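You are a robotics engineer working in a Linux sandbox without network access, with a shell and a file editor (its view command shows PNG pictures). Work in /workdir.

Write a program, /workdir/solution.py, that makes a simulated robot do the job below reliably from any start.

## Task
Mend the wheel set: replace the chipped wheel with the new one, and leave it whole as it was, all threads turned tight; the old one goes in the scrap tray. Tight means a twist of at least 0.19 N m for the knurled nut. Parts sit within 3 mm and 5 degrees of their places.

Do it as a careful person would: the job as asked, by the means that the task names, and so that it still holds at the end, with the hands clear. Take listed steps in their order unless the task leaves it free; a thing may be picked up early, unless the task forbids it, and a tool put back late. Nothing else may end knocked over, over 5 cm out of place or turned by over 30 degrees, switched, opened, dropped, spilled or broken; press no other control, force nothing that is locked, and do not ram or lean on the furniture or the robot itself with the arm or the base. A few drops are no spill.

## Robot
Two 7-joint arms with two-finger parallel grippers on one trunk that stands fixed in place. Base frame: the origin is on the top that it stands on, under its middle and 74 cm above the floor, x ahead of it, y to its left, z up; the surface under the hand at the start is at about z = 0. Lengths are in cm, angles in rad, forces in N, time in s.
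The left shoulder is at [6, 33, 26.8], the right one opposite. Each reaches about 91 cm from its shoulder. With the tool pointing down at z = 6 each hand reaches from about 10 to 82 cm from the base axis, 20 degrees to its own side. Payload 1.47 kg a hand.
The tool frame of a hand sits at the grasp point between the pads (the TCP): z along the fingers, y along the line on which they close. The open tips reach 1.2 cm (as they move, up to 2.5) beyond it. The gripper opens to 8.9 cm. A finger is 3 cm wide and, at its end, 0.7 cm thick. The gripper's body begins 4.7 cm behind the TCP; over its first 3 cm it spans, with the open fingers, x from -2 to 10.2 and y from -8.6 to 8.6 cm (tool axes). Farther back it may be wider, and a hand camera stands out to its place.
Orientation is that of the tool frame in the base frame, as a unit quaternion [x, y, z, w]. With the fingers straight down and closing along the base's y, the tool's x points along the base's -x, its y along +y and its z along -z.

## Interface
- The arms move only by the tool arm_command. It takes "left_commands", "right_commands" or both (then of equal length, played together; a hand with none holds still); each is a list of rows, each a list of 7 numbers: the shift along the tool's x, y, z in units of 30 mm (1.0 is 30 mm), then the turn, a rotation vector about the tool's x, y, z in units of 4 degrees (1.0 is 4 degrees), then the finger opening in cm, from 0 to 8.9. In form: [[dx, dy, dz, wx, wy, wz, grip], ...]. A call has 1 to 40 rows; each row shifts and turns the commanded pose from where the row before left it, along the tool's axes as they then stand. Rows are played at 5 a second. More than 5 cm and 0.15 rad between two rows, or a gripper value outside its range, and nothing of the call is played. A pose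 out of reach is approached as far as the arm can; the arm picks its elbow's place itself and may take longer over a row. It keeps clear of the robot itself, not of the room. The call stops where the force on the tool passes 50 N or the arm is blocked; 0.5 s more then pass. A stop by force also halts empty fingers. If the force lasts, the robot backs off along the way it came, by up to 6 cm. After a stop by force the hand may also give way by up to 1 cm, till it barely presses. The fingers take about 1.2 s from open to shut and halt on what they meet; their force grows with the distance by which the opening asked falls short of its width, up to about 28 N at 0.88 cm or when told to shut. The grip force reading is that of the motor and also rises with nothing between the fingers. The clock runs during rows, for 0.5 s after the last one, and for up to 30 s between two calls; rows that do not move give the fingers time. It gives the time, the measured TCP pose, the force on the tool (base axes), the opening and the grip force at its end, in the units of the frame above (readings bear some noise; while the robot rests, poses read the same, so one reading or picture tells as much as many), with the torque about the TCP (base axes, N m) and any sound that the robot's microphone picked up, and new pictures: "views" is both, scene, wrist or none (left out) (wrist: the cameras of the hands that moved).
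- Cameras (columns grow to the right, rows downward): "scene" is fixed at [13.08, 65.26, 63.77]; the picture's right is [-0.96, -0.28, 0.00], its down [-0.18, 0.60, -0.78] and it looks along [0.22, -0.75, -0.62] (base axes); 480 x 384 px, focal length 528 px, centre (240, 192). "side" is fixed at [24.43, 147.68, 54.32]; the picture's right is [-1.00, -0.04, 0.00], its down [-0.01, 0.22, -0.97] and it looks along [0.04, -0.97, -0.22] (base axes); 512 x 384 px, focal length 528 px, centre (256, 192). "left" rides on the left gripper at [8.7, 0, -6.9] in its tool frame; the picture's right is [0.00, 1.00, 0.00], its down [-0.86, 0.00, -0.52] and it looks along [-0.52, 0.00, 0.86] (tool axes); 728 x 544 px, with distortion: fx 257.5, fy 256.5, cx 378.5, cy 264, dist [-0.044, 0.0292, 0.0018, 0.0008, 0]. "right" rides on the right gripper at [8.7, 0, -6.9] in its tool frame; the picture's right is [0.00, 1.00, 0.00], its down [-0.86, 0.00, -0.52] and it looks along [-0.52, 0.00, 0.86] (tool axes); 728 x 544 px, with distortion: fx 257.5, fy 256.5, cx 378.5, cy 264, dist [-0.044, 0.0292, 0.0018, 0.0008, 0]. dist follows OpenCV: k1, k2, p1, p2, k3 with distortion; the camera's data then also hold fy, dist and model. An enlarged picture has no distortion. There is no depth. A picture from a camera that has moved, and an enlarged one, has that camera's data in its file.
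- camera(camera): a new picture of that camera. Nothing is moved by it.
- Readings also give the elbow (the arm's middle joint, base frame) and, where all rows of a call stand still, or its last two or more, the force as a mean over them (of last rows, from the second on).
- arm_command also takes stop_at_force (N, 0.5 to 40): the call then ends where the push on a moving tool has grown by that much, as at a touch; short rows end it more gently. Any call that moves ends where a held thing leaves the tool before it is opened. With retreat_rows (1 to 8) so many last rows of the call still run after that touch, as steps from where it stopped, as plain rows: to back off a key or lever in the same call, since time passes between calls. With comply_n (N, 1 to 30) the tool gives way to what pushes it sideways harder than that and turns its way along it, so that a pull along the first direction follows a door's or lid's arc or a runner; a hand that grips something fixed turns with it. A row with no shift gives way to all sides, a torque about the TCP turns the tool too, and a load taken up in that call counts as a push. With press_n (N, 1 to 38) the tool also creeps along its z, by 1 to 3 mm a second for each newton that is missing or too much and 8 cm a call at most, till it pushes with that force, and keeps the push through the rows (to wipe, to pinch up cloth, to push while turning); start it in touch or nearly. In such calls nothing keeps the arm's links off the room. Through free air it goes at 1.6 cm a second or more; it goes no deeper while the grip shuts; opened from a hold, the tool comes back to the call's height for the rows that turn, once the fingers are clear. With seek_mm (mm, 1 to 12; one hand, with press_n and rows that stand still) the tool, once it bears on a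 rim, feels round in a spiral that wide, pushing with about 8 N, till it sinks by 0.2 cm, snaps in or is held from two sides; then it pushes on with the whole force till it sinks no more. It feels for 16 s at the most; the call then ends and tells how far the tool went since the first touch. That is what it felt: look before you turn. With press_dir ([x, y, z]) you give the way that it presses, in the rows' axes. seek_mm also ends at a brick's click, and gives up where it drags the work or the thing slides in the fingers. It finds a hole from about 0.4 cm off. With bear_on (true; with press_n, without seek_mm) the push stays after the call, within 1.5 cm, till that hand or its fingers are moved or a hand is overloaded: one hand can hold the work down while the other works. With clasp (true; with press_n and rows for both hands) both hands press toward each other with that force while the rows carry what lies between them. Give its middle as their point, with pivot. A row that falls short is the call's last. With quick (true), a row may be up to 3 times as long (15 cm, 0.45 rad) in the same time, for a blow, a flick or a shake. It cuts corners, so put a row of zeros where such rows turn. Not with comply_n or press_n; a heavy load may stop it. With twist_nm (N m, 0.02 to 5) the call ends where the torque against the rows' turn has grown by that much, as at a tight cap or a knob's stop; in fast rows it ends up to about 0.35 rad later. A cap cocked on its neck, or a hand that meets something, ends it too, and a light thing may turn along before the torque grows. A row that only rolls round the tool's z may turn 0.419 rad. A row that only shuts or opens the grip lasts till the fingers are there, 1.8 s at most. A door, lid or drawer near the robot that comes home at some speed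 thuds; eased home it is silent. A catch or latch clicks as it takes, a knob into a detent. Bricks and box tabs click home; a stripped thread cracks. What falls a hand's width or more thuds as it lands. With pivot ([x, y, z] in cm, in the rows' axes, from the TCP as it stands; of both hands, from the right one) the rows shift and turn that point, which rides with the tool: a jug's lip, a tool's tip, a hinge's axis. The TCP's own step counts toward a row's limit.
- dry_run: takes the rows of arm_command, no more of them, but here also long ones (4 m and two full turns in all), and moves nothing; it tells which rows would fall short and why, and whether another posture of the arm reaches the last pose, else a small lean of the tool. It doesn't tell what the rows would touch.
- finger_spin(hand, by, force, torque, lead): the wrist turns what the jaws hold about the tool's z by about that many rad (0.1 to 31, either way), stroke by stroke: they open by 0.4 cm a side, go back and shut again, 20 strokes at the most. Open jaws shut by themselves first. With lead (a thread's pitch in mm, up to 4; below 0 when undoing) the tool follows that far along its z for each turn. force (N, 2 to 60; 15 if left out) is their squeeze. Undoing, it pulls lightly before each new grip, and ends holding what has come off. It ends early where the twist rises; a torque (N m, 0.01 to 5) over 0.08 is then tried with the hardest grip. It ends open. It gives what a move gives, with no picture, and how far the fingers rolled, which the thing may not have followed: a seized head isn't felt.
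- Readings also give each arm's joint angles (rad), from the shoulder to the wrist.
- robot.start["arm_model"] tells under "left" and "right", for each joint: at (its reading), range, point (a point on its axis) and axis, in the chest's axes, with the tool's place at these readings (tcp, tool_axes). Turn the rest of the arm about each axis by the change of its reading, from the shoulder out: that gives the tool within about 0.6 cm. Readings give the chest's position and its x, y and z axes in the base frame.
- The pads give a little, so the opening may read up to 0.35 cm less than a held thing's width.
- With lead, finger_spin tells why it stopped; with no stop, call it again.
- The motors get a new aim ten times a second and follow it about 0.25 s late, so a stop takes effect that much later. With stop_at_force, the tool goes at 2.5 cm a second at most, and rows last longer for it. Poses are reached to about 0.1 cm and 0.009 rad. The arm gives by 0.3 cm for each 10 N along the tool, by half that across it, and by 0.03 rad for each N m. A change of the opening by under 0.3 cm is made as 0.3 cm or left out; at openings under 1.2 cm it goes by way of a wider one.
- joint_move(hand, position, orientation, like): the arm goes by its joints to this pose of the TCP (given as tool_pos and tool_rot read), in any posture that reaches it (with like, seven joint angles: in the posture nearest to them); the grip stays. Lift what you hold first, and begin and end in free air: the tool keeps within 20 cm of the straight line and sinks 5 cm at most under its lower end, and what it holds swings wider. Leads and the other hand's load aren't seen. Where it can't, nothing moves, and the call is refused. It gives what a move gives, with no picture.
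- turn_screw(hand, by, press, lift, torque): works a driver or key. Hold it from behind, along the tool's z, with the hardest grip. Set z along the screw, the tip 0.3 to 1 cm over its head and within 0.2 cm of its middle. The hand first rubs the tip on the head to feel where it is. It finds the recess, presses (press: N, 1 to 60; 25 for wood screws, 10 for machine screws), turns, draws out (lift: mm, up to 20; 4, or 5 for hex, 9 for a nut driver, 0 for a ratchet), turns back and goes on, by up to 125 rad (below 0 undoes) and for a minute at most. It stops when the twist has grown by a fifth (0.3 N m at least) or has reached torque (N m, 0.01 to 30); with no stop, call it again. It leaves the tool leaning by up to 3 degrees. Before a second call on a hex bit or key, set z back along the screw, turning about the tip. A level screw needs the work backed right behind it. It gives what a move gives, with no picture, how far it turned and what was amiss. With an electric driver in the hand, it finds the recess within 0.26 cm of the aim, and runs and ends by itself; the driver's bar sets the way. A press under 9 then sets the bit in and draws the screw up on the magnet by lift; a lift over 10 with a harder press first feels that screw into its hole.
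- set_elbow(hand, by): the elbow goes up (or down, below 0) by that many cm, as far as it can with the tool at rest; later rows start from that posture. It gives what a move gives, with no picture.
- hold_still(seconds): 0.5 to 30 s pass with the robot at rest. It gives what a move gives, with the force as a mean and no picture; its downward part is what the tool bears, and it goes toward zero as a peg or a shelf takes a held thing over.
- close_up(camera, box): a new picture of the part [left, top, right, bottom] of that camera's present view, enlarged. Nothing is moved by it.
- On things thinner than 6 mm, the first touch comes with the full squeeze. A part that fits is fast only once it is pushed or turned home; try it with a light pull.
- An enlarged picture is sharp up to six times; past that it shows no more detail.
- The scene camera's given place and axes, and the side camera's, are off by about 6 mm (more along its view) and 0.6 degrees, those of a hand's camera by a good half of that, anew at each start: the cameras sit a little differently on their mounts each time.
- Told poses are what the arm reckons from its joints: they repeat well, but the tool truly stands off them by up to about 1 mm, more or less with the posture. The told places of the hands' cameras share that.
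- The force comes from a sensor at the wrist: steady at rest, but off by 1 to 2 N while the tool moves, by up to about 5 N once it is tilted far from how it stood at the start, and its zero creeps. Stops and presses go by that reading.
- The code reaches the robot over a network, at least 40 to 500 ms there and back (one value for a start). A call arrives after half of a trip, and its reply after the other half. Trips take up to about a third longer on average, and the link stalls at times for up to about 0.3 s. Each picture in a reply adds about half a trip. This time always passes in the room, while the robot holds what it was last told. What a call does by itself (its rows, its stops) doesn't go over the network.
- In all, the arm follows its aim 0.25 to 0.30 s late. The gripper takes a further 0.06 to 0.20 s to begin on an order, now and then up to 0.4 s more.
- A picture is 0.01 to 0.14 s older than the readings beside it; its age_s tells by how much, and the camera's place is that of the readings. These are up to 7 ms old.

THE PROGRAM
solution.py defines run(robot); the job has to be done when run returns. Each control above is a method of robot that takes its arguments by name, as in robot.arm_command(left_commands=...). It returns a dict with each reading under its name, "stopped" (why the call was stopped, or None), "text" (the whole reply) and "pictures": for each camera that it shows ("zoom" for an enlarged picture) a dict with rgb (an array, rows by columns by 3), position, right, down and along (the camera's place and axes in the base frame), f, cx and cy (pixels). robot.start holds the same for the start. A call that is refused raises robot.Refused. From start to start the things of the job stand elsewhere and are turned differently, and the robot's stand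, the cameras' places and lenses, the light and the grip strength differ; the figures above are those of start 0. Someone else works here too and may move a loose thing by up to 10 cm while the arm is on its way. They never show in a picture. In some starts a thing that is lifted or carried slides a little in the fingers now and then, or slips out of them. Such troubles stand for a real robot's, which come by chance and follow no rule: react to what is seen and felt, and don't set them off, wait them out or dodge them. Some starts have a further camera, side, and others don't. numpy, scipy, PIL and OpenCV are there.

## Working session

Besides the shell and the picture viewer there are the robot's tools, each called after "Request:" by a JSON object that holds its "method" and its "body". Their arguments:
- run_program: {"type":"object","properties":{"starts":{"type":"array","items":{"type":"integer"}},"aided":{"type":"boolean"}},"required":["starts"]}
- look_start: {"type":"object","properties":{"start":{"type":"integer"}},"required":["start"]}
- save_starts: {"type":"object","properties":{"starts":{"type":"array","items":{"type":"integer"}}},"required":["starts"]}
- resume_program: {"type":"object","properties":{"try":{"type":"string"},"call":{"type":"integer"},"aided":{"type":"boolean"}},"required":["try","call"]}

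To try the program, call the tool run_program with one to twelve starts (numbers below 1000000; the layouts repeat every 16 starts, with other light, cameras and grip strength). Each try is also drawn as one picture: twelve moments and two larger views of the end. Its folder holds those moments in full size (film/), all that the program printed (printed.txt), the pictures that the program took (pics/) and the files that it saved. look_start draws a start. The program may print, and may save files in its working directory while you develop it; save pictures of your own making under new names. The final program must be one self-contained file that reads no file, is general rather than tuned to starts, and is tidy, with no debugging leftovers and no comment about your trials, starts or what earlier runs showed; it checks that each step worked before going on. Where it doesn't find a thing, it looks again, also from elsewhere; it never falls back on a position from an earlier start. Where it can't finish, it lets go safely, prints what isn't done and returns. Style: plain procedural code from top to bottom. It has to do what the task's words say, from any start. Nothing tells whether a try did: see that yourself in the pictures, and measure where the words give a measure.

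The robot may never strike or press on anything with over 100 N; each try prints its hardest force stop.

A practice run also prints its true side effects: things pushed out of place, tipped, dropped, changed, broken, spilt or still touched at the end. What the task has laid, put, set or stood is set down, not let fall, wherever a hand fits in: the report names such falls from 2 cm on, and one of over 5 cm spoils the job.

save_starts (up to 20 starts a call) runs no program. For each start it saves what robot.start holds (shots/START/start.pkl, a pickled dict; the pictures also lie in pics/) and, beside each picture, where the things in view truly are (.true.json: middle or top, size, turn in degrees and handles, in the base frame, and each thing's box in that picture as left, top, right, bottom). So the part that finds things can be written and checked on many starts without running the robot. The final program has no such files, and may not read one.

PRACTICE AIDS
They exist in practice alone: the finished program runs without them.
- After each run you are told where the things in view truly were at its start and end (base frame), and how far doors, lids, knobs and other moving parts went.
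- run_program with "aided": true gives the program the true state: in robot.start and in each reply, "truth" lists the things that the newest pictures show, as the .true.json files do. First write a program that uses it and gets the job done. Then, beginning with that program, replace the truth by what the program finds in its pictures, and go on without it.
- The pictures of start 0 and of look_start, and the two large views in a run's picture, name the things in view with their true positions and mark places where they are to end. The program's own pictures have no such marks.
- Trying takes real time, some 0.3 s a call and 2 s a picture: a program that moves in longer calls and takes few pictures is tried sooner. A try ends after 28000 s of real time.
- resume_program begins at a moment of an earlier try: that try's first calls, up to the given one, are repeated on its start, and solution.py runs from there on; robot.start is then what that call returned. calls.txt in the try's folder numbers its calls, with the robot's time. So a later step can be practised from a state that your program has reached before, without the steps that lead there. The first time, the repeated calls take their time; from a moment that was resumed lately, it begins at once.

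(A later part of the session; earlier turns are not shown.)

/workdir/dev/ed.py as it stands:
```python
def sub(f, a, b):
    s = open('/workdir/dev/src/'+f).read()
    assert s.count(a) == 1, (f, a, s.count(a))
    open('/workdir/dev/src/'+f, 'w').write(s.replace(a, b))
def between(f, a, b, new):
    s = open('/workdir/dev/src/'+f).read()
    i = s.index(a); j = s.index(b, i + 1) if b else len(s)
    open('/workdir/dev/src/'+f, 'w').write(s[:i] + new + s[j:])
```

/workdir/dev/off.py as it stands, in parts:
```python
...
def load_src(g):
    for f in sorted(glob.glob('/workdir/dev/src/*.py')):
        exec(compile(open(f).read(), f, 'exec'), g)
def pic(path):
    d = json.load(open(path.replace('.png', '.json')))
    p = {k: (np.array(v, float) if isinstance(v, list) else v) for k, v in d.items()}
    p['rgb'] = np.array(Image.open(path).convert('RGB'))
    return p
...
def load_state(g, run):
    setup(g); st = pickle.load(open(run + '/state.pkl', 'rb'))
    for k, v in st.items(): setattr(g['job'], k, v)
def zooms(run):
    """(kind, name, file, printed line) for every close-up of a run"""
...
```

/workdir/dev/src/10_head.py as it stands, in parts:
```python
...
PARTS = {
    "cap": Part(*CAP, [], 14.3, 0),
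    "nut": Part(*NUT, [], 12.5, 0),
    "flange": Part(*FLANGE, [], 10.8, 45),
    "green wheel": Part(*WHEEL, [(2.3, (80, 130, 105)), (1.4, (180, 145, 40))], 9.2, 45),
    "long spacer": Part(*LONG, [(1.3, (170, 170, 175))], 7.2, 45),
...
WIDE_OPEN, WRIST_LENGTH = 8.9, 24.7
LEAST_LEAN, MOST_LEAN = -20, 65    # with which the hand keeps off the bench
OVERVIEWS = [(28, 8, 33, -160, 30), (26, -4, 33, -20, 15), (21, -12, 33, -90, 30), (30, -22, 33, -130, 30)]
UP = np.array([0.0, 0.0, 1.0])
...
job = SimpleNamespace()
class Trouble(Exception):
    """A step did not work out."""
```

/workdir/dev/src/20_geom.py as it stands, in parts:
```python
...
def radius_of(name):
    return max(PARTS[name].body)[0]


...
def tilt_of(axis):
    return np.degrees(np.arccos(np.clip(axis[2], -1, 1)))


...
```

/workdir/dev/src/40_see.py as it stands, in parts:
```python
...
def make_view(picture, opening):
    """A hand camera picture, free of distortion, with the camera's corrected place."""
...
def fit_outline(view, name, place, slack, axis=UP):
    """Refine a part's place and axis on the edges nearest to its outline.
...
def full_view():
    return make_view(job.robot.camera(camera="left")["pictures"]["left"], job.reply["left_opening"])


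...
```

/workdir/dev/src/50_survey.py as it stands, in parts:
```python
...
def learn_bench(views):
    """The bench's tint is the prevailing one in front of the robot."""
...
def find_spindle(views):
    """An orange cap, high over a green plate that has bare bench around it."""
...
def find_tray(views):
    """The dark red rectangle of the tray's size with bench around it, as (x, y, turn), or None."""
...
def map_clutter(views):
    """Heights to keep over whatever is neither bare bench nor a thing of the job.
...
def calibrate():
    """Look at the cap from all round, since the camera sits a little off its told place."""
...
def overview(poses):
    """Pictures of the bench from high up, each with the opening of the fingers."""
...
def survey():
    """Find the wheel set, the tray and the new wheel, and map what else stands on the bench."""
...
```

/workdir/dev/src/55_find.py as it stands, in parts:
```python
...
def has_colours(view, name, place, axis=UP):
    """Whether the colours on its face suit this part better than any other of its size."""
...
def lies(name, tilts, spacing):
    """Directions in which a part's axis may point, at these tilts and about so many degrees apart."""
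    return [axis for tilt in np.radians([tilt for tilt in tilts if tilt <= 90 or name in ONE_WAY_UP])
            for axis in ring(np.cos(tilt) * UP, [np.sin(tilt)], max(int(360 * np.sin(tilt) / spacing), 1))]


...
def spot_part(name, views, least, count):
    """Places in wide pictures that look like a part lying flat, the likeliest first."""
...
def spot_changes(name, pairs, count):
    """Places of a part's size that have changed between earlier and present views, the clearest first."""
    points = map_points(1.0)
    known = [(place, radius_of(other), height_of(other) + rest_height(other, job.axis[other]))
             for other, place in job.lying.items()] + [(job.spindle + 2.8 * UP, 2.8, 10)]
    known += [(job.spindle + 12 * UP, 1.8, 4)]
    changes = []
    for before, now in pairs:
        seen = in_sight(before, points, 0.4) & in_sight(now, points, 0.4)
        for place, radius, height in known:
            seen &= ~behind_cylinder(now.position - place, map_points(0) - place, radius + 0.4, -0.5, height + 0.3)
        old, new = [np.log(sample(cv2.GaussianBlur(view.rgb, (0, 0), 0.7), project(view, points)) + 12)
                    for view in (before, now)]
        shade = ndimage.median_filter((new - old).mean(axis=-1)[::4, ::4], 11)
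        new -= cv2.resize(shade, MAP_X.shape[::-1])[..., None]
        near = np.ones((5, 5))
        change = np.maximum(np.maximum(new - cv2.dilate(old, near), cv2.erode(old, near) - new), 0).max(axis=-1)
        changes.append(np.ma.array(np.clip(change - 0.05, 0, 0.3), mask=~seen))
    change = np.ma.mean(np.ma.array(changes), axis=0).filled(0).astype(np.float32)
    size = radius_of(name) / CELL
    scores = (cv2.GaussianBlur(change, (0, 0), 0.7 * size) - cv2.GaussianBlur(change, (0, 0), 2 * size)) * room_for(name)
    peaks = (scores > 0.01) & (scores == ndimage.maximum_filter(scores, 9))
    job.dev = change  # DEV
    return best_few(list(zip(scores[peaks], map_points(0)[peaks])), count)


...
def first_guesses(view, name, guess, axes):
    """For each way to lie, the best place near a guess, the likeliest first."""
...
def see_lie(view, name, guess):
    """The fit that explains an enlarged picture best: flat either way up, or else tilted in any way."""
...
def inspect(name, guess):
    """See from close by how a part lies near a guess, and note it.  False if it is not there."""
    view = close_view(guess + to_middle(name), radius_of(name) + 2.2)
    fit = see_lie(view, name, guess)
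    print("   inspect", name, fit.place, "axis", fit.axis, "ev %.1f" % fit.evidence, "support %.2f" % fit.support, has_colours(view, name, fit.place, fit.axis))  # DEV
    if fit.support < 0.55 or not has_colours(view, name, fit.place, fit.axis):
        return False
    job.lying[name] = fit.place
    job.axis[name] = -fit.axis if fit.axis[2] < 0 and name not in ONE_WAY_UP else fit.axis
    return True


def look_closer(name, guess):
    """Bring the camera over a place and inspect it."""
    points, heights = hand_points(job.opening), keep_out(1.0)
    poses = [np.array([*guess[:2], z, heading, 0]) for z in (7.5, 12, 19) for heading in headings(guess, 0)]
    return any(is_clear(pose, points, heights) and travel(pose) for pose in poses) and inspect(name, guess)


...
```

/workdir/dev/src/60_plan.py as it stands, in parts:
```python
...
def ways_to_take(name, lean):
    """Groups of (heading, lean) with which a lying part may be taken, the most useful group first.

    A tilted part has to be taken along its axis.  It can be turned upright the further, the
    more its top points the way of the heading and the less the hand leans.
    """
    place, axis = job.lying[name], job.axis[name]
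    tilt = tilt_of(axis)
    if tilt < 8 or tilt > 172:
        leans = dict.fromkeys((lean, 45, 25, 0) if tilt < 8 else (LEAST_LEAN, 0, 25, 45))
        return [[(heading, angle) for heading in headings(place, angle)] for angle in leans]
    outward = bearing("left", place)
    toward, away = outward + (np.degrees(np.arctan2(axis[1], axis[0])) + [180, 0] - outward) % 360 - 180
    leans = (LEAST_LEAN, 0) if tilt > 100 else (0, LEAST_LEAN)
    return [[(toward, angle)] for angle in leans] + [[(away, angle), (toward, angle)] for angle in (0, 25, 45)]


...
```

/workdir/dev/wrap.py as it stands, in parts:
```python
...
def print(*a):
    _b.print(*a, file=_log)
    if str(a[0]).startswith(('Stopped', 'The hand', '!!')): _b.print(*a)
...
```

```bash
cd /workdir; for f in dev/wrap.py dev/exp4.py dev/off.py dev/t12.py dev/t14.py dev/ed.py dev/lg.sh dev/stat.py; do echo "#### $f"; cat $f; done; ls runs | tail -30
```

```text
#### dev/wrap.py


# ======================= development logging only
import sys as _sys, pickle as _pickle, builtins as _b
np.set_printoptions(precision=2, suppress=True, linewidth=200)
_log = open('log.txt', 'w', buffering=1)
def print(*a):
    _b.print(*a, file=_log)
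    if str(a[0]).startswith(('Stopped', 'The hand', '!!')): _b.print(*a)
class _Log:
    def __init__(s, robot):
        s._r = robot; s.start = robot.start; s.Refused = robot.Refused; s.n = 0
    def __getattr__(s, name):
        fn = getattr(s._r, name)
        def call(**kw):
            r = fn(**kw); s.n += 1
            f = _sys._getframe(1); names = []
            while f and f.f_code.co_name != 'run':
                names.append(f.f_code.co_name); f = f.f_back
            tag = '<'.join([n for n in names if n not in ('play', 'move', 'persist', '<listcomp>', '<genexpr>', '<lambda>')][:3])
            if name == 'dry_run':
                if 'every row is in reach' not in r['text']: print('#', s.n, 'dry NO', tag, r['text'][:130].replace('\n', ' '))
            elif name in ('camera', 'close_up'):
                print('#', s.n, name, tag)
                for th in r.get('truth') or []:
                    if name == 'close_up' and getattr(job, 'watch', '?') in th['name']: print('   TRUE', th['name'], th.get('centre'), 'tilt', th.get('tilt'), 'yaw', th.get('yaw'), th.get('foot_top_z'))
            else:
                t = r['text']
                extra = [l[:150] for l in t.split('\n') if l.startswith('heard') or 'reach' in l or (name == 'set_elbow' and ':' not in l[:25])]
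                st = (r['stopped'] or '').replace('(left hand)', '')
                if 'as much as was asked' in st: st = 'TOUCH' + st[14:18]
                elif st: print('!!', s.n, tag, job.held, st[:100])
                R = Rotation.from_quat(r['left_tool_rot']).as_matrix()
                print('#', s.n, tag if name == 'arm_command' else name, 't%.0f' % r['clock'], r['left_tool_pos'], 'az%.0f/%.0f' % (np.degrees(np.arctan2(R[1, 0], R[0, 0])), np.degrees(np.arccos(np.clip(-R[2, 2], -1, 1)))), 'F', r['left_force'], 'Tz', r['left_ft_torque'][2], 'o', r['left_opening'], r['left_gripper_force'], 'q', np.round(r['left_joint angles'], 1), 'e', np.round(r['left_elbow']).astype(int), st[:200], extra or '')
                if name == 'arm_command':
                    try: _pickle.dump({k: v for k, v in vars(job).items() if k not in ('robot', 'reply')}, open('state.pkl', 'wb'))
                    except Exception as e: print('nopickle', e)
            return r
        return call
_run = run
def run(robot):
    _run(_Log(robot))
#### dev/exp4.py
def run(robot):
    begin(robot)
    park_right_arm()
    survey()
    rng = np.random.default_rng(int(abs(robot.start["left_tool_pos"][0] * 1000 + robot.start["right_joint angles"][0] * 1000)))
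    for name, count in (("cap", 3), ("nut", 3), ("flange", 3), ("green wheel", 2), ("long spacer", 2)):
        job.watch = name
        persist(take_off, name)
        for k in range(count):
            print("==", name, k)
            try:
                persist(lambda n: fetch(n, PARTS[n].lean), name) if name in job.lying else None
                for _ in range(30):
                    a, r = rng.uniform(-2.2, 0.3), rng.uniform(6, 12)
                    pose = np.array([*(job.spindle[:2] + r * np.array([np.cos(a), np.sin(a)])), rng.uniform(12, 19), rng.uniform(-170, -110), rng.choice([rng.uniform(60, 85), rng.uniform(-20, 0)]) if job.level else rng.uniform(40, 85)])
                    if is_clear(pose, hand_points(6), keep_out(1.5)) and travel(pose): break
                set_fingers(8.0)
                recover(name)
                t0 = job.reply["clock"]
                print("!!", name, k, "fell", job.lying.get(name), "tilt %.0f" % tilt_of(job.axis[name]))
                fetch(name, PARTS[name].lean)
                print("!!   fetched in %.0f s" % (job.reply["clock"] - t0), gauge())
                put_aside(PARTS[name].lean)
            except Trouble as e:
                print("!! trouble", name, e)
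                release()
                break
#### dev/off.py
import glob, json, pickle, numpy as np, cv2, sys
from PIL import Image
np.set_printoptions(precision=3, suppress=True, linewidth=150)
def load_src(g):
    for f in sorted(glob.glob('/workdir/dev/src/*.py')):
        exec(compile(open(f).read(), f, 'exec'), g)
def pic(path):
    d = json.load(open(path.replace('.png', '.json')))
    p = {k: (np.array(v, float) if isinstance(v, list) else v) for k, v in d.items()}
    p['rgb'] = np.array(Image.open(path).convert('RGB'))
    return p
def setup(g, opening=8.9):
    job = g['job']; d = pickle.load(open('/workdir/shots/0/start.pkl', 'rb'))
    R = g['Rotation'].from_quat(d['left_tool_rot']).as_matrix(); p = d['pictures']['left']
    job.mount_axes = R.T @ np.column_stack([p['right'], p['down'], p['along']])
    job.mount_place = R.T @ (p['position'] - d['left_tool_pos'])
    job.camera_shift = np.zeros(3); job.camera_turn = np.eye(3); job.focal_scale = 1.0
    job.reply = {'left_opening': opening}
    job.shoulder = {'left': np.array([6, 33, 26.8]), 'right': np.array([6, -33, 26.8])}
def draw(g, view, name, place, axis=np.array([0,0,1.]), img=None, col=(0,255,0)):
    img = np.clip(view.rgb, 0, 255).astype(np.uint8).copy() if img is None else img
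    m = place + g['to_middle'](name)
    P, T = g['outline'](name, view.position - m, axis, 60)
    Q = m + P
    sh = g['edges_in_sight'](view, Q)
    for u, s in zip(g['project'](view, Q), sh):
        cv2.circle(img, tuple(np.round(u*16).astype(int)), 20, col if s else (255,0,255), -1, cv2.LINE_AA, 4)
    return img
def sheet(imgs, cols, w=None, out='/workdir/m.png'):
    if w: imgs = [cv2.resize(i, (w, int(i.shape[0]*w/i.shape[1])), interpolation=cv2.INTER_AREA) for i in imgs]
    H = max(i.shape[0] for i in imgs); W = max(i.shape[1] for i in imgs)
    M = np.zeros((H*((len(imgs)+cols-1)//cols), W*cols, 3), np.uint8)
    for k, i in enumerate(imgs):
        M[H*(k//cols):H*(k//cols)+i.shape[0], W*(k%cols):W*(k%cols)+i.shape[1]] = i
    Image.fromarray(M).save(out)
def load_state(g, run):
    setup(g); st = pickle.load(open(run + '/state.pkl', 'rb'))
    for k, v in st.items(): setattr(g['job'], k, v)
def zooms(run):
    """(kind, name, file, printed line) for every close-up of a run"""
    import re
    fs = sorted(glob.glob(run + '/pics/*zoom.png'), key=lambda f: int(f.split('/')[-1].split('_')[0]))
    L = open(run + '/printed.txt' if not glob.glob(run + '/log.txt') else run + '/log.txt').read().split('\n'); out = []; k = 0; o = 8.9
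    for i, l in enumerate(L):
        m = re.search(r' o ([0-9.]+) ', l)
        if m and l.startswith('#'): o = float(m.group(1))
        if l.startswith('#') and ' close_up' in l:
            j = i + 1 + L[i+1].startswith('   TRUE')
            m = re.match(r'\s+(inspect|gauge|onspindle) ([a-z ]+?) (\[|shift)', L[j])
            if m: out.append((m.group(1), m.group(2), fs[k], L[j], o, l + (L[i+1] if j > i + 1 else '')))
            k += 1
    return out
#### dev/t12.py
import sys, time, re; sys.path.insert(0,'/workdir/dev')
from off import *
load_src(globals())
for run in sys.argv[1:]:
  load_state(globals(),run); print(run, job.spindle)
  for kind,name,f,line,o,l in zooms(run):
    v=make_view(pic(f),o)
    if kind=='inspect':
        g=np.array(re.search(r'\[([^]]*)\]',line).group(1).split(),float)
        t=time.time(); fit=see_lie(v,name,g)
        old=float(re.search(r'support (\S+)',line).group(1))
        if tilt_of(fit.axis)>1 or fit.support<0.85 or abs(fit.support-old)>0.1 or np.linalg.norm(fit.place-g)>0.06:
            print('inspect %-14s'%name,f[-12:],fit.place-g,'tilt %.0f sup %.2f (old %.2f) ev %.1f  %.1fs'%(tilt_of(fit.axis),fit.support,old,fit.evidence,time.time()-t))
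#### dev/t14.py
import sys, time, re; sys.path.insert(0,'/workdir/dev')
from off import *
load_src(globals())
imgs=[]
for run in sys.argv[1:]:
    load_state(globals(),run)
    L=open(run+'/log.txt').read().split('\n')
    fs=sorted(glob.glob(run+'/pics/*left.png'), key=lambda f:int(f.split('/')[-1].split('_')[0]))[1:]
    k=0; base=[]; cur=[]; job.lying={}; job.axis={}; name=None
    def flush(i):
        if len(cur)>=3:
            pairs=[(b,v) for b in base for v in cur[:4] if np.linalg.norm(b.position-v.position)<1]
            job.lying.pop(name,None)
            true=[l for l in L[max(i-30,0):i+12] if 'TRUE' in l][-1:]
            print(run[-8:],name,len(pairs),true and true[0][8:60]); t=time.time(); spot_changes(name,pairs,4)
            if len(imgs)<8: imgs.append(cv2.cvtColor((job.dev[::-1,::-1]*850).astype(np.uint8),cv2.COLOR_GRAY2RGB))
        cur.clear()
    for i,l in enumerate(L):
        m=re.match(r'== ([a-z ]+) \d',l)
        if m: flush(i); name=m.group(1)
        m=re.match(r'\s+inspect ([a-z ]+) \[([^]]*)\].*support (\S+)',l)
        if m and float(m.group(3))>0.72: flush(i); job.lying[m.group(1)]=np.array(m.group(2).split(),float); job.axis[m.group(1)]=UP
        m=re.search(r"'new wheel': array\(\[([^]]*)",l)
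        if l.startswith('#') and ' camera ' in l:
            v=make_view(pic(fs[k]),8.9); k+=1
            if 'survey' in l: 
                base.append(v)
                if len(base)==3: job.lying['new wheel']=spot_part('new wheel',base,0.4,1)[0]; job.axis['new wheel']=UP
            elif 'overview' in l: cur.append(v)
        if l.startswith('!! trouble'): flush(i)
sheet(imgs,4,400)
#### dev/ed.py
def sub(f, a, b):
    s = open('/workdir/dev/src/'+f).read()
    assert s.count(a) == 1, (f, a, s.count(a))
    open('/workdir/dev/src/'+f, 'w').write(s.replace(a, b))
def between(f, a, b, new):
    s = open('/workdir/dev/src/'+f).read()
    i = s.index(a); j = s.index(b, i + 1) if b else len(s)
    open('/workdir/dev/src/'+f, 'w').write(s[:i] + new + s[j:])
#### dev/lg.sh
# usage: lg.sh run from to
awk -v a=$2 -v b=$3 '/^# [0-9]+/{n=$2} n>=a && n<=b' /workdir/runs/$1/log.txt | grep -v 'close_up\|^!!' | sed 's/ q \[.*\] e \[[^]]*\]//' | cut -c1-${4:-190}
#### dev/stat.py
import sys, re, glob
for f in sorted(glob.glob(f'/workdir/runs/{sys.argv[1]}_*/log.txt')):
    L = open(f).read().split('\n'); out = []; n = 0
    for l in L:
        if l.startswith('# '): n = l.split()[1]
        m = re.match(r'\s+gauge (.*) shift \[(.*?)\].*pitch (\S+) support (\S+)', l)
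        if m:
            s = [float(v) for v in m.group(2).split()]
            if max(map(abs, s)) > 0.28 or abs(float(m.group(3))) > 4.5 or float(m.group(4)) < 0.65: out.append(f'{n} gauge {m.group(1)} {s} p{m.group(3)} s{m.group(4)}')
        m = re.match(r'\s+(inspect|onspindle) ([a-z ]+) \[.*support (\S+) (\w+)', l)
        if m and (float(m.group(3)) < 0.7 or m.group(4) != 'True'): out.append(f'{n} {m.group(1)} {m.group(2)} s{m.group(3)} {m.group(4)}')
        if 'twist' in l[:10]: out.append(l.strip()[:10])
        if 'snap' in l: out.append('snap')
        if l.startswith('   trouble'): out.append(f'{n} {l.strip()}')
    print(f.split('/')[-2], '; '.join(out))
006_start0
007_start0
008_start0
009_start0
010_start0
011_start10
012_start10
013_start10
014_start17
014_start21
014_start23
015_start17
015_start21
015_start23
015_start26
016_start33
016_start37
016_start39
016_start42
017_start1
017_start11
017_start4
018_start49
018_start53
018_start55
018_start59
018_start60
018_start62
019_start0
019_start1
```

```bash
cd /workdir/dev; cat > /tmp/e1.py <<'EOF'
from ed import *
between('50_survey.py', 'def survey():', None, '''def survey():
    """Find the wheel set, the tray and the new wheel, and map what else stands on the bench."""
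    pictures = overview(OVERVIEWS)
    views = [make_view(*picture) for picture in pictures]
    learn_bench(views)
    job.spindle, job.tray = find_spindle(views), find_tray(views)
    if job.spindle is None or job.tray is None:
        raise Trouble("the wheel set or the scrap tray was not found")
    job.mounted = [name for name in reversed(PARTS) if name != "new wheel"]
    map_clutter(views)
    calibrate()
    job.first_views = [make_view(*picture) for picture in pictures]
    for place in spot_part("new wheel", job.first_views, 0.4, 1):
        job.lying["new wheel"], job.axis["new wheel"] = place, UP
    map_clutter(job.first_views)


''')
between('55_find.py', 'def search(name):', 'def height_on_spindle', '''def likely_places(name):
    """Places where a lost part may be: first as seen from here, then from high up."""
    yield from spot_part(name, [full_view()], 0.55, 1)
    views = [make_view(*picture) for picture in overview(OVERVIEWS)]
    alike = spot_part(name, views, 0.4, 4)
    pairs = [(before, now) for before, now in product(job.first_views, views)
             if np.linalg.norm(before.position - now.position) < 1]
    changed = spot_changes(name, pairs, 5)
    yield from [place for place in alike if any(np.linalg.norm(place - other) < 1.5 for other in changed)]
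    yield from changed + alike


def search(name):
    """Look for a part that is not where it was."""
    job.lying.pop(name, None)
    job.opening, tried = WIDE_OPEN, []
    for place in likely_places(name):
        if all(np.linalg.norm(place - other) > 1.5 for other in tried):
            tried.append(place)
            if look_closer(name, place):
                return
    raise Trouble(f"the {name} was not found")


''')
between('55_find.py', '    fits = [flat]', 'def inspect', '''    fits = [flat]
    for tilt in (25, 58, 90, 122, 155):
        for place, axis in first_guesses(view, name, guess, lies(name, [tilt], 22))[:4]:
            fit = fit_outline(view, name, place, [1, 1, 0.3, 0.3, 0.3], axis)
            fit = fit_outline(view, name, fit.place, [1, 1, 0.3, 0.3, 0.3], fit.axis)
            fit.evidence -= 1.5
            if 14 < tilt_of(fit.axis) < 166 or flat.support < 0.6:
                fits.append(fit)
    return max(fits, key=lambda fit: fit.evidence)


''')
EOF
python3 /tmp/e1.py 2>&1 || (cp /tmp/e1.py . && python3 e1.py; rm e1.py)
cat > t15.py <<'EOF'
import sys, time, re; sys.path.insert(0,'/workdir/dev')
from off import *
load_src(globals())
for run in sys.argv[1:]:
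  load_state(globals(),run); out=[]
  for kind,name,f,line,o,l in zooms(run):
    v=make_view(pic(f),o)
    if kind=='inspect':
        g=np.array(re.search(r'\[([^]]*)\]',line).group(1).split(),float)
        t=time.time(); fit=see_lie(v,name,g)
        merit=fit.evidence/(2*np.pi*radius_of(name))
        tr=re.search(r'TRUE (.*)',l)
        if '019' in run:
            print('%-12s'%name,f[-12:-9],fit.place,'tilt %3.0f sup %.2f merit %.2f %s'%(tilt_of(fit.axis),fit.support,merit,has_colours(v,name,fit.place,fit.axis)), tr and tr.group(1)[:70])
        else: out.append('%s %.2f/%.2f%s'%(name[:3],fit.support,merit,' T%.0f'%tilt_of(fit.axis) if tilt_of(fit.axis)>1 else ''))
  print(run[-11:], '; '.join(out))
EOF
time python3 t15.py /workdir/runs/018_start{49,53,55,59,60,62}
```

```text
Traceback (most recent call last):
  File "/tmp/e1.py", line 1, in <module>
    from ed import *
ModuleNotFoundError: No module named 'ed'
018_start49 cap 0.99/1.72; nut 0.90/1.41; fla 0.97/2.35; gre 0.92/1.63; lon 0.77/1.02; whi 0.81/1.01; sho 1.00/1.77; chi 0.86/1.26; new 0.87/1.38; sho 0.99/1.74; whi 0.92/1.55; lon 0.78/1.14; gre 0.93/1.65; gre 0.96/1.76; fla 0.97/2.29; nut 0.90/1.55; cap 0.99/1.55
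018_start53 cap 0.98/1.63; nut 0.81/1.11; fla 1.00/2.43; gre 0.97/1.79; lon 0.92/1.49; whi 0.94/1.65; sho 1.00/1.82; chi 0.92/1.59; new 0.98/1.92; sho 1.00/1.62; whi 0.99/1.96; lon 0.90/1.47; gre 0.96/1.78; fla 1.00/2.31; fla 0.01/-0.92 T119; fla 1.00/2.39; nut 0.84/1.33; cap 0.98/1.63
018_start55 cap 0.97/1.63; nut 0.78/0.97; fla 1.00/2.31; gre 0.97/1.76; lon 0.96/1.67; whi 0.94/1.71; sho 1.00/1.84; chi 0.84/1.31; new 0.85/1.24; sho 1.00/1.87; whi 0.91/1.55; lon 0.94/1.49; gre 0.97/1.86; fla 1.00/2.29; nut 0.13/-0.95 T56; nut 0.80/1.19; cap 0.99/1.84
018_start59 cap 0.98/1.38; fla 1.00/2.39; gre 0.76/0.78; lon 0.99/1.77; whi 0.81/1.05; sho 1.00/1.91; chi 0.82/1.05; new 0.79/0.99; sho 1.00/1.96; whi 0.71/0.50; lon 1.00/1.91; gre 0.82/1.09; fla 1.00/2.49; nut 0.80/1.46 T180
018_start60 cap 0.97/1.30; nut 0.89/1.50; fla 1.00/2.41; gre 0.97/1.90; lon 0.72/1.02; whi 0.86/1.28; sho 1.00/1.79; chi 0.89/1.48; new 0.93/1.62; sho 1.00/1.91; whi 0.84/1.21; lon 0.76/1.17; gre 0.97/1.89; fla 0.92/2.17; nut 0.14/-0.86 T62; nut 0.83/1.13; cap 0.98/1.63
018_start62 cap 0.99/1.59; nut 0.80/0.84; fla 0.96/2.15; gre 0.79/0.95; lon 0.85/1.32; whi 0.79/0.90; sho 0.78/1.12; chi 0.84/1.21; new 0.74/0.78; sho 0.77/0.99; whi 0.75/0.71; lon 0.91/1.64; gre 0.76/0.77; fla 0.97/2.37; nut 0.87/1.28; cap 0.99/1.68
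real	0m41.270s
user	0m36.884s
sys	0m5.899s
```

```bash
cd /workdir/dev; time python3 t15.py /workdir/runs/019_start0 /workdir/runs/019_start1 | cut -c1-170
```

```text
cap          053 [30.078 -8.486  0.   ] tilt   0 sup 0.99 merit 1.63 True thread cap [30.1, -8.5, 0.9] tilt 0 yaw -49.0 [0.0, 1.7]
cap          056 [30.079 -8.481  0.   ] tilt   0 sup 0.99 merit 1.68 True thread cap [30.1, -8.5, 0.9] tilt 0 yaw -49.0 [0.0, 1.7]
cap          078 [44.072  0.542  0.347] tilt  86 sup 0.73 merit 0.67 True thread cap [44.1, 0.7, 1.0] tilt 90 yaw 136.0 [-0.2, 2.1]
cap          082 [44.139  0.751  0.214] tilt  90 sup 0.96 merit 1.26 True thread cap [44.1, 0.7, 1.0] tilt 90 yaw 136.0 [-0.2, 2.1]
cap          097 [ 31.831 -12.785   0.   ] tilt   0 sup 0.96 merit 1.51 True thread cap [31.8, -12.8, 0.9] tilt 0 yaw -111.0 [0.0, 1.7]
cap          101 [ 31.775 -12.744   0.   ] tilt   0 sup 0.97 merit 1.51 True thread cap [31.8, -12.8, 0.9] tilt 0 yaw -111.0 [0.0, 1.7]
cap          115 [30.132 -8.617  0.   ] tilt   0 sup 0.99 merit 1.76 True thread cap [30.1, -8.6, 0.9] tilt 0 yaw -80.0 [0.0, 1.7]
cap          118 [30.118 -8.628  0.   ] tilt   0 sup 0.98 merit 1.59 True thread cap [30.1, -8.6, 0.9] tilt 0 yaw -80.0 [0.0, 1.7]
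cap          140 [39.488  3.8    0.08 ] tilt 180 sup 0.81 merit 1.80 True thread cap [39.5, 3.7, 0.9] tilt 180 yaw 172.0 [0.0, 1.7]
cap          145 [39.502  3.847  0.076] tilt 180 sup 0.85 merit 1.51 True thread cap [39.5, 3.7, 0.9] tilt 180 yaw 172.0 [0.0, 1.7]
cap          158 [ 30.828 -12.562   0.119] tilt  89 sup 0.84 merit 1.01 True thread cap [30.8, -12.7, 1.0] tilt 90 yaw 174.0 [-0.2, 2.1]
cap          163 [ 30.755 -12.692   0.053] tilt  91 sup 0.85 merit 1.38 True thread cap [30.8, -12.7, 1.0] tilt 90 yaw 174.0 [-0.2, 2.1]
cap          166 [ 30.829 -12.495   0.118] tilt  89 sup 0.91 merit 1.17 True thread cap [30.8, -12.7, 1.0] tilt 90 yaw 174.0 [-0.2, 2.1]
cap          180 [ 31.477 -12.744   0.   ] tilt   0 sup 0.93 merit 1.26 True thread cap [31.5, -12.8, 0.9] tilt 0 yaw -106.0 [0.0, 1.7]
cap          184 [ 31.464 -12.739  -0.   ] tilt   0 sup 0.97 merit 1.63 True thread cap [31.5, -12.8, 0.9] tilt 0 yaw -106.0 [0.0, 1.7]
cap          198 [30.074 -8.548 -0.   ] tilt   0 sup 0.98 merit 1.59 True thread cap [30.1, -8.6, 0.9] tilt 0 yaw -74.0 [0.0, 1.7]
cap          201 [30.077 -8.555 -0.   ] tilt   0 sup 0.99 merit 1.68 True thread cap [30.1, -8.6, 0.9] tilt 0 yaw -74.0 [0.0, 1.7]
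cap          218 [ 27.286 -16.279  -0.   ] tilt   0 sup 0.98 merit 1.72 True thread cap [27.3, -16.3, 0.9] tilt 0 yaw -157.0 [0.0, 1.7]
cap          221 [ 27.271 -16.236  -0.   ] tilt   0 sup 0.98 merit 1.63 True thread cap [27.3, -16.3, 0.9] tilt 0 yaw -157.0 [0.0, 1.7]
cap          233 [30.098 -8.623 -0.   ] tilt   0 sup 0.99 merit 1.76 True thread cap [30.1, -8.6, 0.9] tilt 0 yaw -150.0 [0.0, 1.7]
nut          282 [ 29.995 -16.011  -0.   ] tilt   0 sup 0.90 merit 1.53 True knurled nut [30.0, -16.0, 0.8] tilt 0 yaw 149.0 [0.0, 1.6]
nut          286 [ 30.006 -16.011  -0.   ] tilt   0 sup 0.86 merit 1.37 True knurled nut [30.0, -16.0, 0.8] tilt 0 yaw 149.0 [0.0, 1.6]
nut          306 [57.416 15.431  0.861] tilt  62 sup 0.29 merit -0.55 True knurled nut [-600.3, -732.7, -72.2] tilt 90 yaw -128.0 [-74.4, -69.9]
flange       323 [ 30.037 -16.028  -0.   ] tilt   0 sup 1.00 merit 2.45 True clamping flange [30.0, -16.0, 0.8] tilt 0 yaw -143.0 [0.0, 1.6]
flange       327 [ 30.036 -16.025  -0.   ] tilt   0 sup 0.97 merit 2.23 True clamping flange [30.0, -16.0, 0.8] tilt 0 yaw -143.0 [0.0, 1.6]
flange       351 [28.846 13.963  1.17 ] tilt 123 sup 0.70 merit -0.08 True clamping flange [34.8, -11.2, 1.6] tilt 121 yaw 34.0 [-0.9, 4.1]
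flange       354 [28.758  6.415  0.73 ] tilt 119 sup 0.41 merit -0.30 True clamping flange [34.8, -11.2, 1.6] tilt 121 yaw 34.0 [-0.9, 4.1]
flange       362 [ 19.584 -11.538   1.565] tilt 153 sup 0.35 merit -0.40 True clamping flange [34.8, -11.2, 1.6] tilt 121 yaw 34.0 [-0.9, 4.1]
flange       368 [16.103  6.602  1.292] tilt  61 sup 0.32 merit -0.60 True clamping flange [34.8, -11.2, 1.6] tilt 121 yaw 34.0 [-0.9, 4.1]
flange       372 [29.728 13.566  1.18 ] tilt 119 sup 0.37 merit -0.24 True clamping flange [34.8, -11.2, 1.6] tilt 121 yaw 34.0 [-0.9, 4.1]
green wheel  389 [ 31.518 -15.981  -0.   ] tilt   0 sup 0.99 merit 1.98 True green wheel [31.5, -16.0, 0.8] tilt 0 yaw -102.0 [0.0, 1.6]
green wheel  393 [ 31.494 -15.964  -0.   ] tilt   0 sup 0.98 merit 1.93 True green wheel [31.5, -16.0, 0.8] tilt 0 yaw -102.0 [0.0, 1.6]
green wheel  410 [ 24.647 -27.402  -0.   ] tilt   0 sup 0.80 merit 1.08 True green wheel [24.7, -27.4, 0.8] tilt 180 yaw 81.0 [0.0, 1.6]
green wheel  414 [ 24.681 -27.398  -0.   ] tilt   0 sup 0.99 merit 1.93 True green wheel [24.7, -27.4, 0.8] tilt 180 yaw 81.0 [0.0, 1.6]
green wheel  428 [ 31.522 -16.     -0.   ] tilt   0 sup 0.98 merit 1.90 True None
green wheel  432 [ 31.48  -15.981  -0.   ] tilt   0 sup 0.98 merit 1.95 True None
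green wheel  447 [34.866 -2.525 -0.   ] tilt   0 sup 0.80 merit 1.15 True None
green wheel  450 [34.842 -2.537 -0.   ] tilt   0 sup 0.99 merit 1.99 True None
green wheel  470 [ 27.035 -21.965  -0.   ] tilt   0 sup 0.97 merit 1.86 True None
long spacer  486 [31.633 -2.435  0.   ] tilt   0 sup 0.89 merit 1.44 True None
long spacer  489 [31.632 -2.394  0.   ] tilt   0 sup 0.95 merit 1.67 True None
long spacer  503 [33.452 -5.608 -0.   ] tilt   0 sup 0.87 merit 1.62 True None
long spacer  507 [33.442 -5.58   0.   ] tilt   0 sup 0.93 merit 1.69 True None
long spacer  521 [31.539 -2.478  0.   ] tilt   0 sup 0.93 merit 1.69 True None
long spacer  525 [31.522 -2.456  0.   ] tilt   0 sup 0.90 merit 1.39 True None
long spacer  539 [ 17.664 -14.326   1.776] tilt  87 sup 0.07 merit -0.67 True None
long spacer  542 [  9.834 -12.776   0.882] tilt  58 sup 0.18 merit -0.90 True None
long spacer  564 [  8.655 -15.65    0.888] tilt  57 sup 0.11 merit -0.99 True None
long spacer  587 [ 17.449 -13.927   0.588] tilt  94 sup 0.51 merit -0.12 True None
long spacer  591 [ 33.504 -17.103  -0.   ] tilt   0 sup 0.45 merit -0.22 True None
/019_start0 
cap          054 [ 30.109 -15.576  -0.   ] tilt   0 sup 0.97 merit 1.55 True thread cap [30.1, -15.6, 0.9] tilt 0 yaw -49.0 [0.0, 1.7]
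cap          057 [ 30.104 -15.572  -0.   ] tilt   0 sup 0.98 merit 1.63 True thread cap [30.1, -15.6, 0.9] tilt 0 yaw -49.0 [0.0, 1.7]
cap          081 [ 39.021 -16.164   0.094] tilt 180 sup 0.83 merit 1.72 True thread cap [39.0, -16.2, 0.9] tilt 180 yaw 4.0 [0.0, 1.7]
cap          084 [ 39.02  -16.112   0.092] tilt 180 sup 0.87 merit 1.88 True thread cap [39.0, -16.2, 0.9] tilt 180 yaw 4.0 [0.0, 1.7]
cap          098 [ 34.656 -15.111   0.443] tilt  57 sup 0.52 merit 0.29 True thread cap [34.6, -15.2, 1.0] tilt 90 yaw -32.0 [0.0, 1.9]
cap          102 [ 34.701 -15.078   0.178] tilt  89 sup 0.90 merit 1.09 True thread cap [34.6, -15.2, 1.0] tilt 90 yaw -32.0 [0.0, 1.9]
cap          105 [ 34.715 -15.07    0.217] tilt  89 sup 0.90 merit 1.21 True thread cap [34.6, -15.2, 1.0] tilt 90 yaw -32.0 [0.0, 1.9]
cap          118 [ 34.532 -15.365  -0.   ] tilt   0 sup 0.90 merit 1.34 True thread cap [34.5, -15.4, 0.9] tilt 0 yaw -24.0 [0.0, 1.7]
cap          121 [ 34.534 -15.383   0.   ] tilt   0 sup 0.97 merit 1.59 True thread cap [34.5, -15.4, 0.9] tilt 0 yaw -24.0 [0.0, 1.7]
cap          135 [ 30.122 -15.593  -0.   ] tilt   0 sup 0.97 merit 1.59 True thread cap [30.1, -15.6, 0.9] tilt 0 yaw 2.0 [0.0, 1.7]
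cap          138 [ 30.098 -15.6    -0.   ] tilt   0 sup 0.97 merit 1.76 True thread cap [30.1, -15.6, 0.9] tilt 0 yaw 2.0 [0.0, 1.7]
cap          161 [ 18.317 -30.977  -0.   ] tilt   0 sup 0.92 merit 1.51 True thread cap [18.2, -31.0, 0.9] tilt 0 yaw -138.0 [0.0, 1.7]
nut          228 [ 30.099 -15.455  -0.   ] tilt   0 sup 0.95 merit 1.66 True knurled nut [30.1, -15.5, 0.8] tilt 0 yaw 129.0 [0.0, 1.6]
nut          231 [ 30.111 -15.473  -0.   ] tilt   0 sup 0.94 merit 1.57 True knurled nut [30.1, -15.5, 0.8] tilt 0 yaw 129.0 [0.0, 1.6]
nut          248 [ 18.835 -13.454   1.986] tilt  57 sup 0.59 merit -0.13 True knurled nut [30.4, -28.4, 1.2] tilt 30 yaw -50.0 [-0.5, 3.0]
nut          257 [28.665  1.691  0.926] tilt  59 sup 0.41 merit -0.42 True knurled nut [30.4, -28.4, 1.2] tilt 30 yaw -50.0 [-0.5, 3.0]
nut          260 [27.545  1.616  1.155] tilt  59 sup 0.54 merit 0.11 True knurled nut [30.4, -28.4, 1.2] tilt 30 yaw -50.0 [-0.5, 3.0]
nut          269 [ 20.853 -27.699   0.828] tilt  62 sup 0.44 merit -0.29 True knurled nut [30.4, -28.4, 1.2] tilt 30 yaw -50.0 [-0.5, 3.0]
nut          320 [29.329  0.267  1.16 ] tilt 120 sup 0.31 merit -0.51 True knurled nut [30.4, -28.4, 1.2] tilt 30 yaw -50.0 [-0.5, 3.0]
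nut          323 [27.544  0.117  1.239] tilt  60 sup 0.51 merit 0.11 True knurled nut [30.4, -28.4, 1.2] tilt 30 yaw -50.0 [-0.5, 3.0]
nut          337 [ 19.505 -23.708   2.231] tilt  91 sup 0.54 merit -0.38 True knurled nut [30.4, -28.4, 1.2] tilt 30 yaw -50.0 [-0.5, 3.0]
nut          383 [28.374 -6.107  0.867] tilt  58 sup 0.36 merit -0.40 True knurled nut [30.4, -28.4, 1.2] tilt 30 yaw -50.0 [-0.5, 3.0]
nut          386 [28.917 -4.453  0.935] tilt  87 sup 0.64 merit 0.00 True knurled nut [30.4, -28.4, 1.2] tilt 30 yaw -50.0 [-0.5, 3.0]
nut          390 [28.603 -3.05   0.837] tilt  58 sup 0.27 merit -0.51 True knurled nut [30.4, -28.4, 1.2] tilt 30 yaw -50.0 [-0.5, 3.0]
nut          394 [29.702 -5.632  0.882] tilt  50 sup 0.34 merit -0.46 True knurled nut [30.4, -28.4, 1.2] tilt 30 yaw -50.0 [-0.5, 3.0]
nut          401 [28.693  1.432  0.851] tilt  61 sup 0.43 merit -0.09 True knurled nut [30.4, -28.4, 1.2] tilt 30 yaw -50.0 [-0.5, 3.0]
nut          466 [29.273 -2.532  0.865] tilt  58 sup 0.34 merit -0.40 True knurled nut [30.4, -28.4, 1.2] tilt 30 yaw -50.0 [-0.5, 3.0]
flange       480 [ 29.999 -14.072  -0.   ] tilt   0 sup 1.00 merit 2.47 True clamping flange [30.0, -14.1, 0.8] tilt 0 yaw -139.0 [0.0, 1.6]
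flange       484 [ 30.003 -14.034  -0.   ] tilt   0 sup 1.00 merit 2.53 True clamping flange [30.0, -14.1, 0.8] tilt 0 yaw -139.0 [0.0, 1.6]
flange       504 [ 20.268 -26.723   0.808] tilt 126 sup 0.42 merit -0.34 True clamping flange [27.6, -18.7, 1.4] tilt 18 yaw -131.0 [-0.3, 3.0]
flange       507 [ 27.564 -18.673   0.603] tilt  19 sup 0.73 merit 1.25 True clamping flange [27.6, -18.7, 1.4] tilt 18 yaw -131.0 [-0.3, 3.0]
flange       510 [ 27.567 -18.659   0.834] tilt  18 sup 0.78 merit 1.43 True clamping flange [27.6, -18.7, 1.4] tilt 18 yaw -131.0 [-0.3, 3.0]
flange       513 [ 28.052 -18.619   0.985] tilt  52 sup 0.59 merit 0.08 True clamping flange [27.6, -18.7, 1.4] tilt 18 yaw -131.0 [-0.3, 3.0]
flange       517 [ 27.525 -18.663   0.484] tilt  18 sup 0.85 merit 1.75 True clamping flange [27.6, -18.7, 1.4] tilt 18 yaw -131.0 [-0.3, 3.0]
flange       520 [ 27.596 -18.645   0.904] tilt  18 sup 0.75 merit 1.37 True clamping flange [27.6, -18.7, 1.4] tilt 18 yaw -131.0 [-0.3, 3.0]
flange       524 [ 28.069 -18.629   1.051] tilt  52 sup 0.60 merit 0.14 True clamping flange [27.6, -18.7, 1.4] tilt 18 yaw -131.0 [-0.3, 3.0]
flange       527 [ 27.544 -18.649   0.518] tilt  18 sup 0.89 merit 1.67 True clamping flange [27.6, -18.7, 1.4] tilt 18 yaw -131.0 [-0.3, 3.0]
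flange       536 [ 27.594 -18.68    0.64 ] tilt  19 sup 0.79 merit 1.43 True clamping flange [27.6, -18.7, 1.4] tilt 18 yaw -131.0 [-0.3, 3.0]
flange       539 [ 27.56  -18.634   0.804] tilt  18 sup 0.78 merit 1.31 True clamping flange [27.6, -18.7, 1.4] tilt 18 yaw -131.0 [-0.3, 3.0]
flange       551 [ 33.134 -13.899   0.   ] tilt   0 sup 0.88 merit 1.97 True clamping flange [33.1, -13.9, 0.8] tilt 0 yaw -51.0 [0.0, 1.6]
flange       554 [ 33.12  -13.832  -0.   ] tilt   0 sup 1.00 merit 2.41 True clamping flange [33.1, -13.9, 0.8] tilt 0 yaw -51.0 [0.0, 1.6]
flange       566 [ 29.99  -14.007  -0.   ] tilt   0 sup 1.00 merit 2.51 True clamping flange [30.0, -14.0, 0.8] tilt 0 yaw -114.0 [0.0, 1.6]
flange       569 [ 30.018 -14.01   -0.   ] tilt   0 sup 1.00 merit 2.35 True clamping flange [30.0, -14.0, 0.8] tilt 0 yaw -114.0 [0.0, 1.6]
flange       584 [ 30.872 -28.679   0.659] tilt 138 sup 0.43 merit -0.30 True clamping flange [26.3, -28.4, 0.8] tilt 0 yaw -77.0 [0.0, 1.6]
flange       587 [ 15.89  -18.143   1.2  ] tilt   0 sup 0.74 merit 0.14 True clamping flange [26.3, -28.4, 0.8] tilt 0 yaw -77.0 [0.0, 1.6]
flange       590 [ 17.506 -18.292   2.253] tilt  94 sup 0.73 merit 0.40 True clamping flange [26.3, -28.4, 0.8] tilt 0 yaw -77.0 [0.0, 1.6]
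green wheel  615 [ 31.503 -14.037  -0.   ] tilt   0 sup 0.99 merit 2.00 True green wheel [31.5, -14.1, 0.8] tilt 0 yaw -80.0 [0.0, 1.6]
green wheel  618 [ 31.508 -14.062  -0.   ] tilt   0 sup 0.96 merit 1.79 True green wheel [31.5, -14.1, 0.8] tilt 0 yaw -80.0 [0.0, 1.6]
green wheel  648 [16.138 -8.508  2.033] tilt  54 sup 0.51 merit -0.26 True green wheel [19.3, -32.8, 0.8] tilt 0 yaw 85.0 [0.0, 1.6]
long spacer  666 [ 30.037 -15.553  -0.   ] tilt   0 sup 0.97 merit 1.82 True long spacer [30.0, -15.6, 1.0] tilt 0 yaw -139.0 [0.0, 2.0]
long spacer  669 [ 30.006 -15.542  -0.   ] tilt   0 sup 1.00 merit 1.82 True long spacer [30.0, -15.6, 1.0] tilt 0 yaw -139.0 [0.0, 2.0]
long spacer  683 [ 28.145 -24.      0.   ] tilt   0 sup 0.81 merit 1.42 True long spacer [28.1, -24.0, 1.0] tilt 0 yaw -127.0 [0.0, 2.0]
long spacer  686 [ 28.14  -23.933  -0.   ] tilt   0 sup 0.97 merit 1.79 True long spacer [28.1, -24.0, 1.0] tilt 0 yaw -127.0 [0.0, 2.0]
long spacer  699 [ 29.965 -15.536  -0.   ] tilt   0 sup 1.00 merit 1.82 True long spacer [29.9, -15.6, 1.0] tilt 0 yaw -102.0 [0.0, 2.0]
long spacer  702 [ 29.981 -15.526  -0.   ] tilt   0 sup 0.99 merit 1.74 True long spacer [29.9, -15.6, 1.0] tilt 0 yaw -102.0 [0.0, 2.0]
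long spacer  717 [ 26.688 -29.187   0.674] tilt  32 sup 0.54 merit -0.07 True long spacer [21.8, -34.8, 1.6] tilt 90 yaw 167.0 [-0.3, 3.5]
/019_start1 
real	1m58.775s
user	1m49.205s
sys	0m16.364s
```

```bash
cd /workdir/dev; cat > e1.py <<'EOF'
from ed import *
sub('55_find.py', '''    if fit.support < 0.55 or not has_colours(view, name, fit.place, fit.axis):
        return False
    job.lying''', '''    enough = radius_of(name) * (1.5 if tilt_of(fit.axis) < 8 else 3.5)
    if fit.support < 0.55 or fit.evidence < enough or not has_colours(view, name, fit.place, fit.axis):
        return False
    job.lying''')
sub('60_plan.py', '(lean, 45, 25, 0) if tilt < 8 else (LEAST_LEAN, 0, 25, 45)', '(lean, 45, 25, 12, 0) if tilt < 8 else (LEAST_LEAN, 0, 12, 25, 45)')
sub('60_plan.py', 'for angle in (0, 25, 45)]', 'for angle in (0, 12, 25, 45)]')
sub('55_find.py', '''    job.dev = change  # DEV
''', '')
EOF
python3 e1.py; rm e1.py; cd ..; sh dev/build.sh
```

```text
(no output)
```

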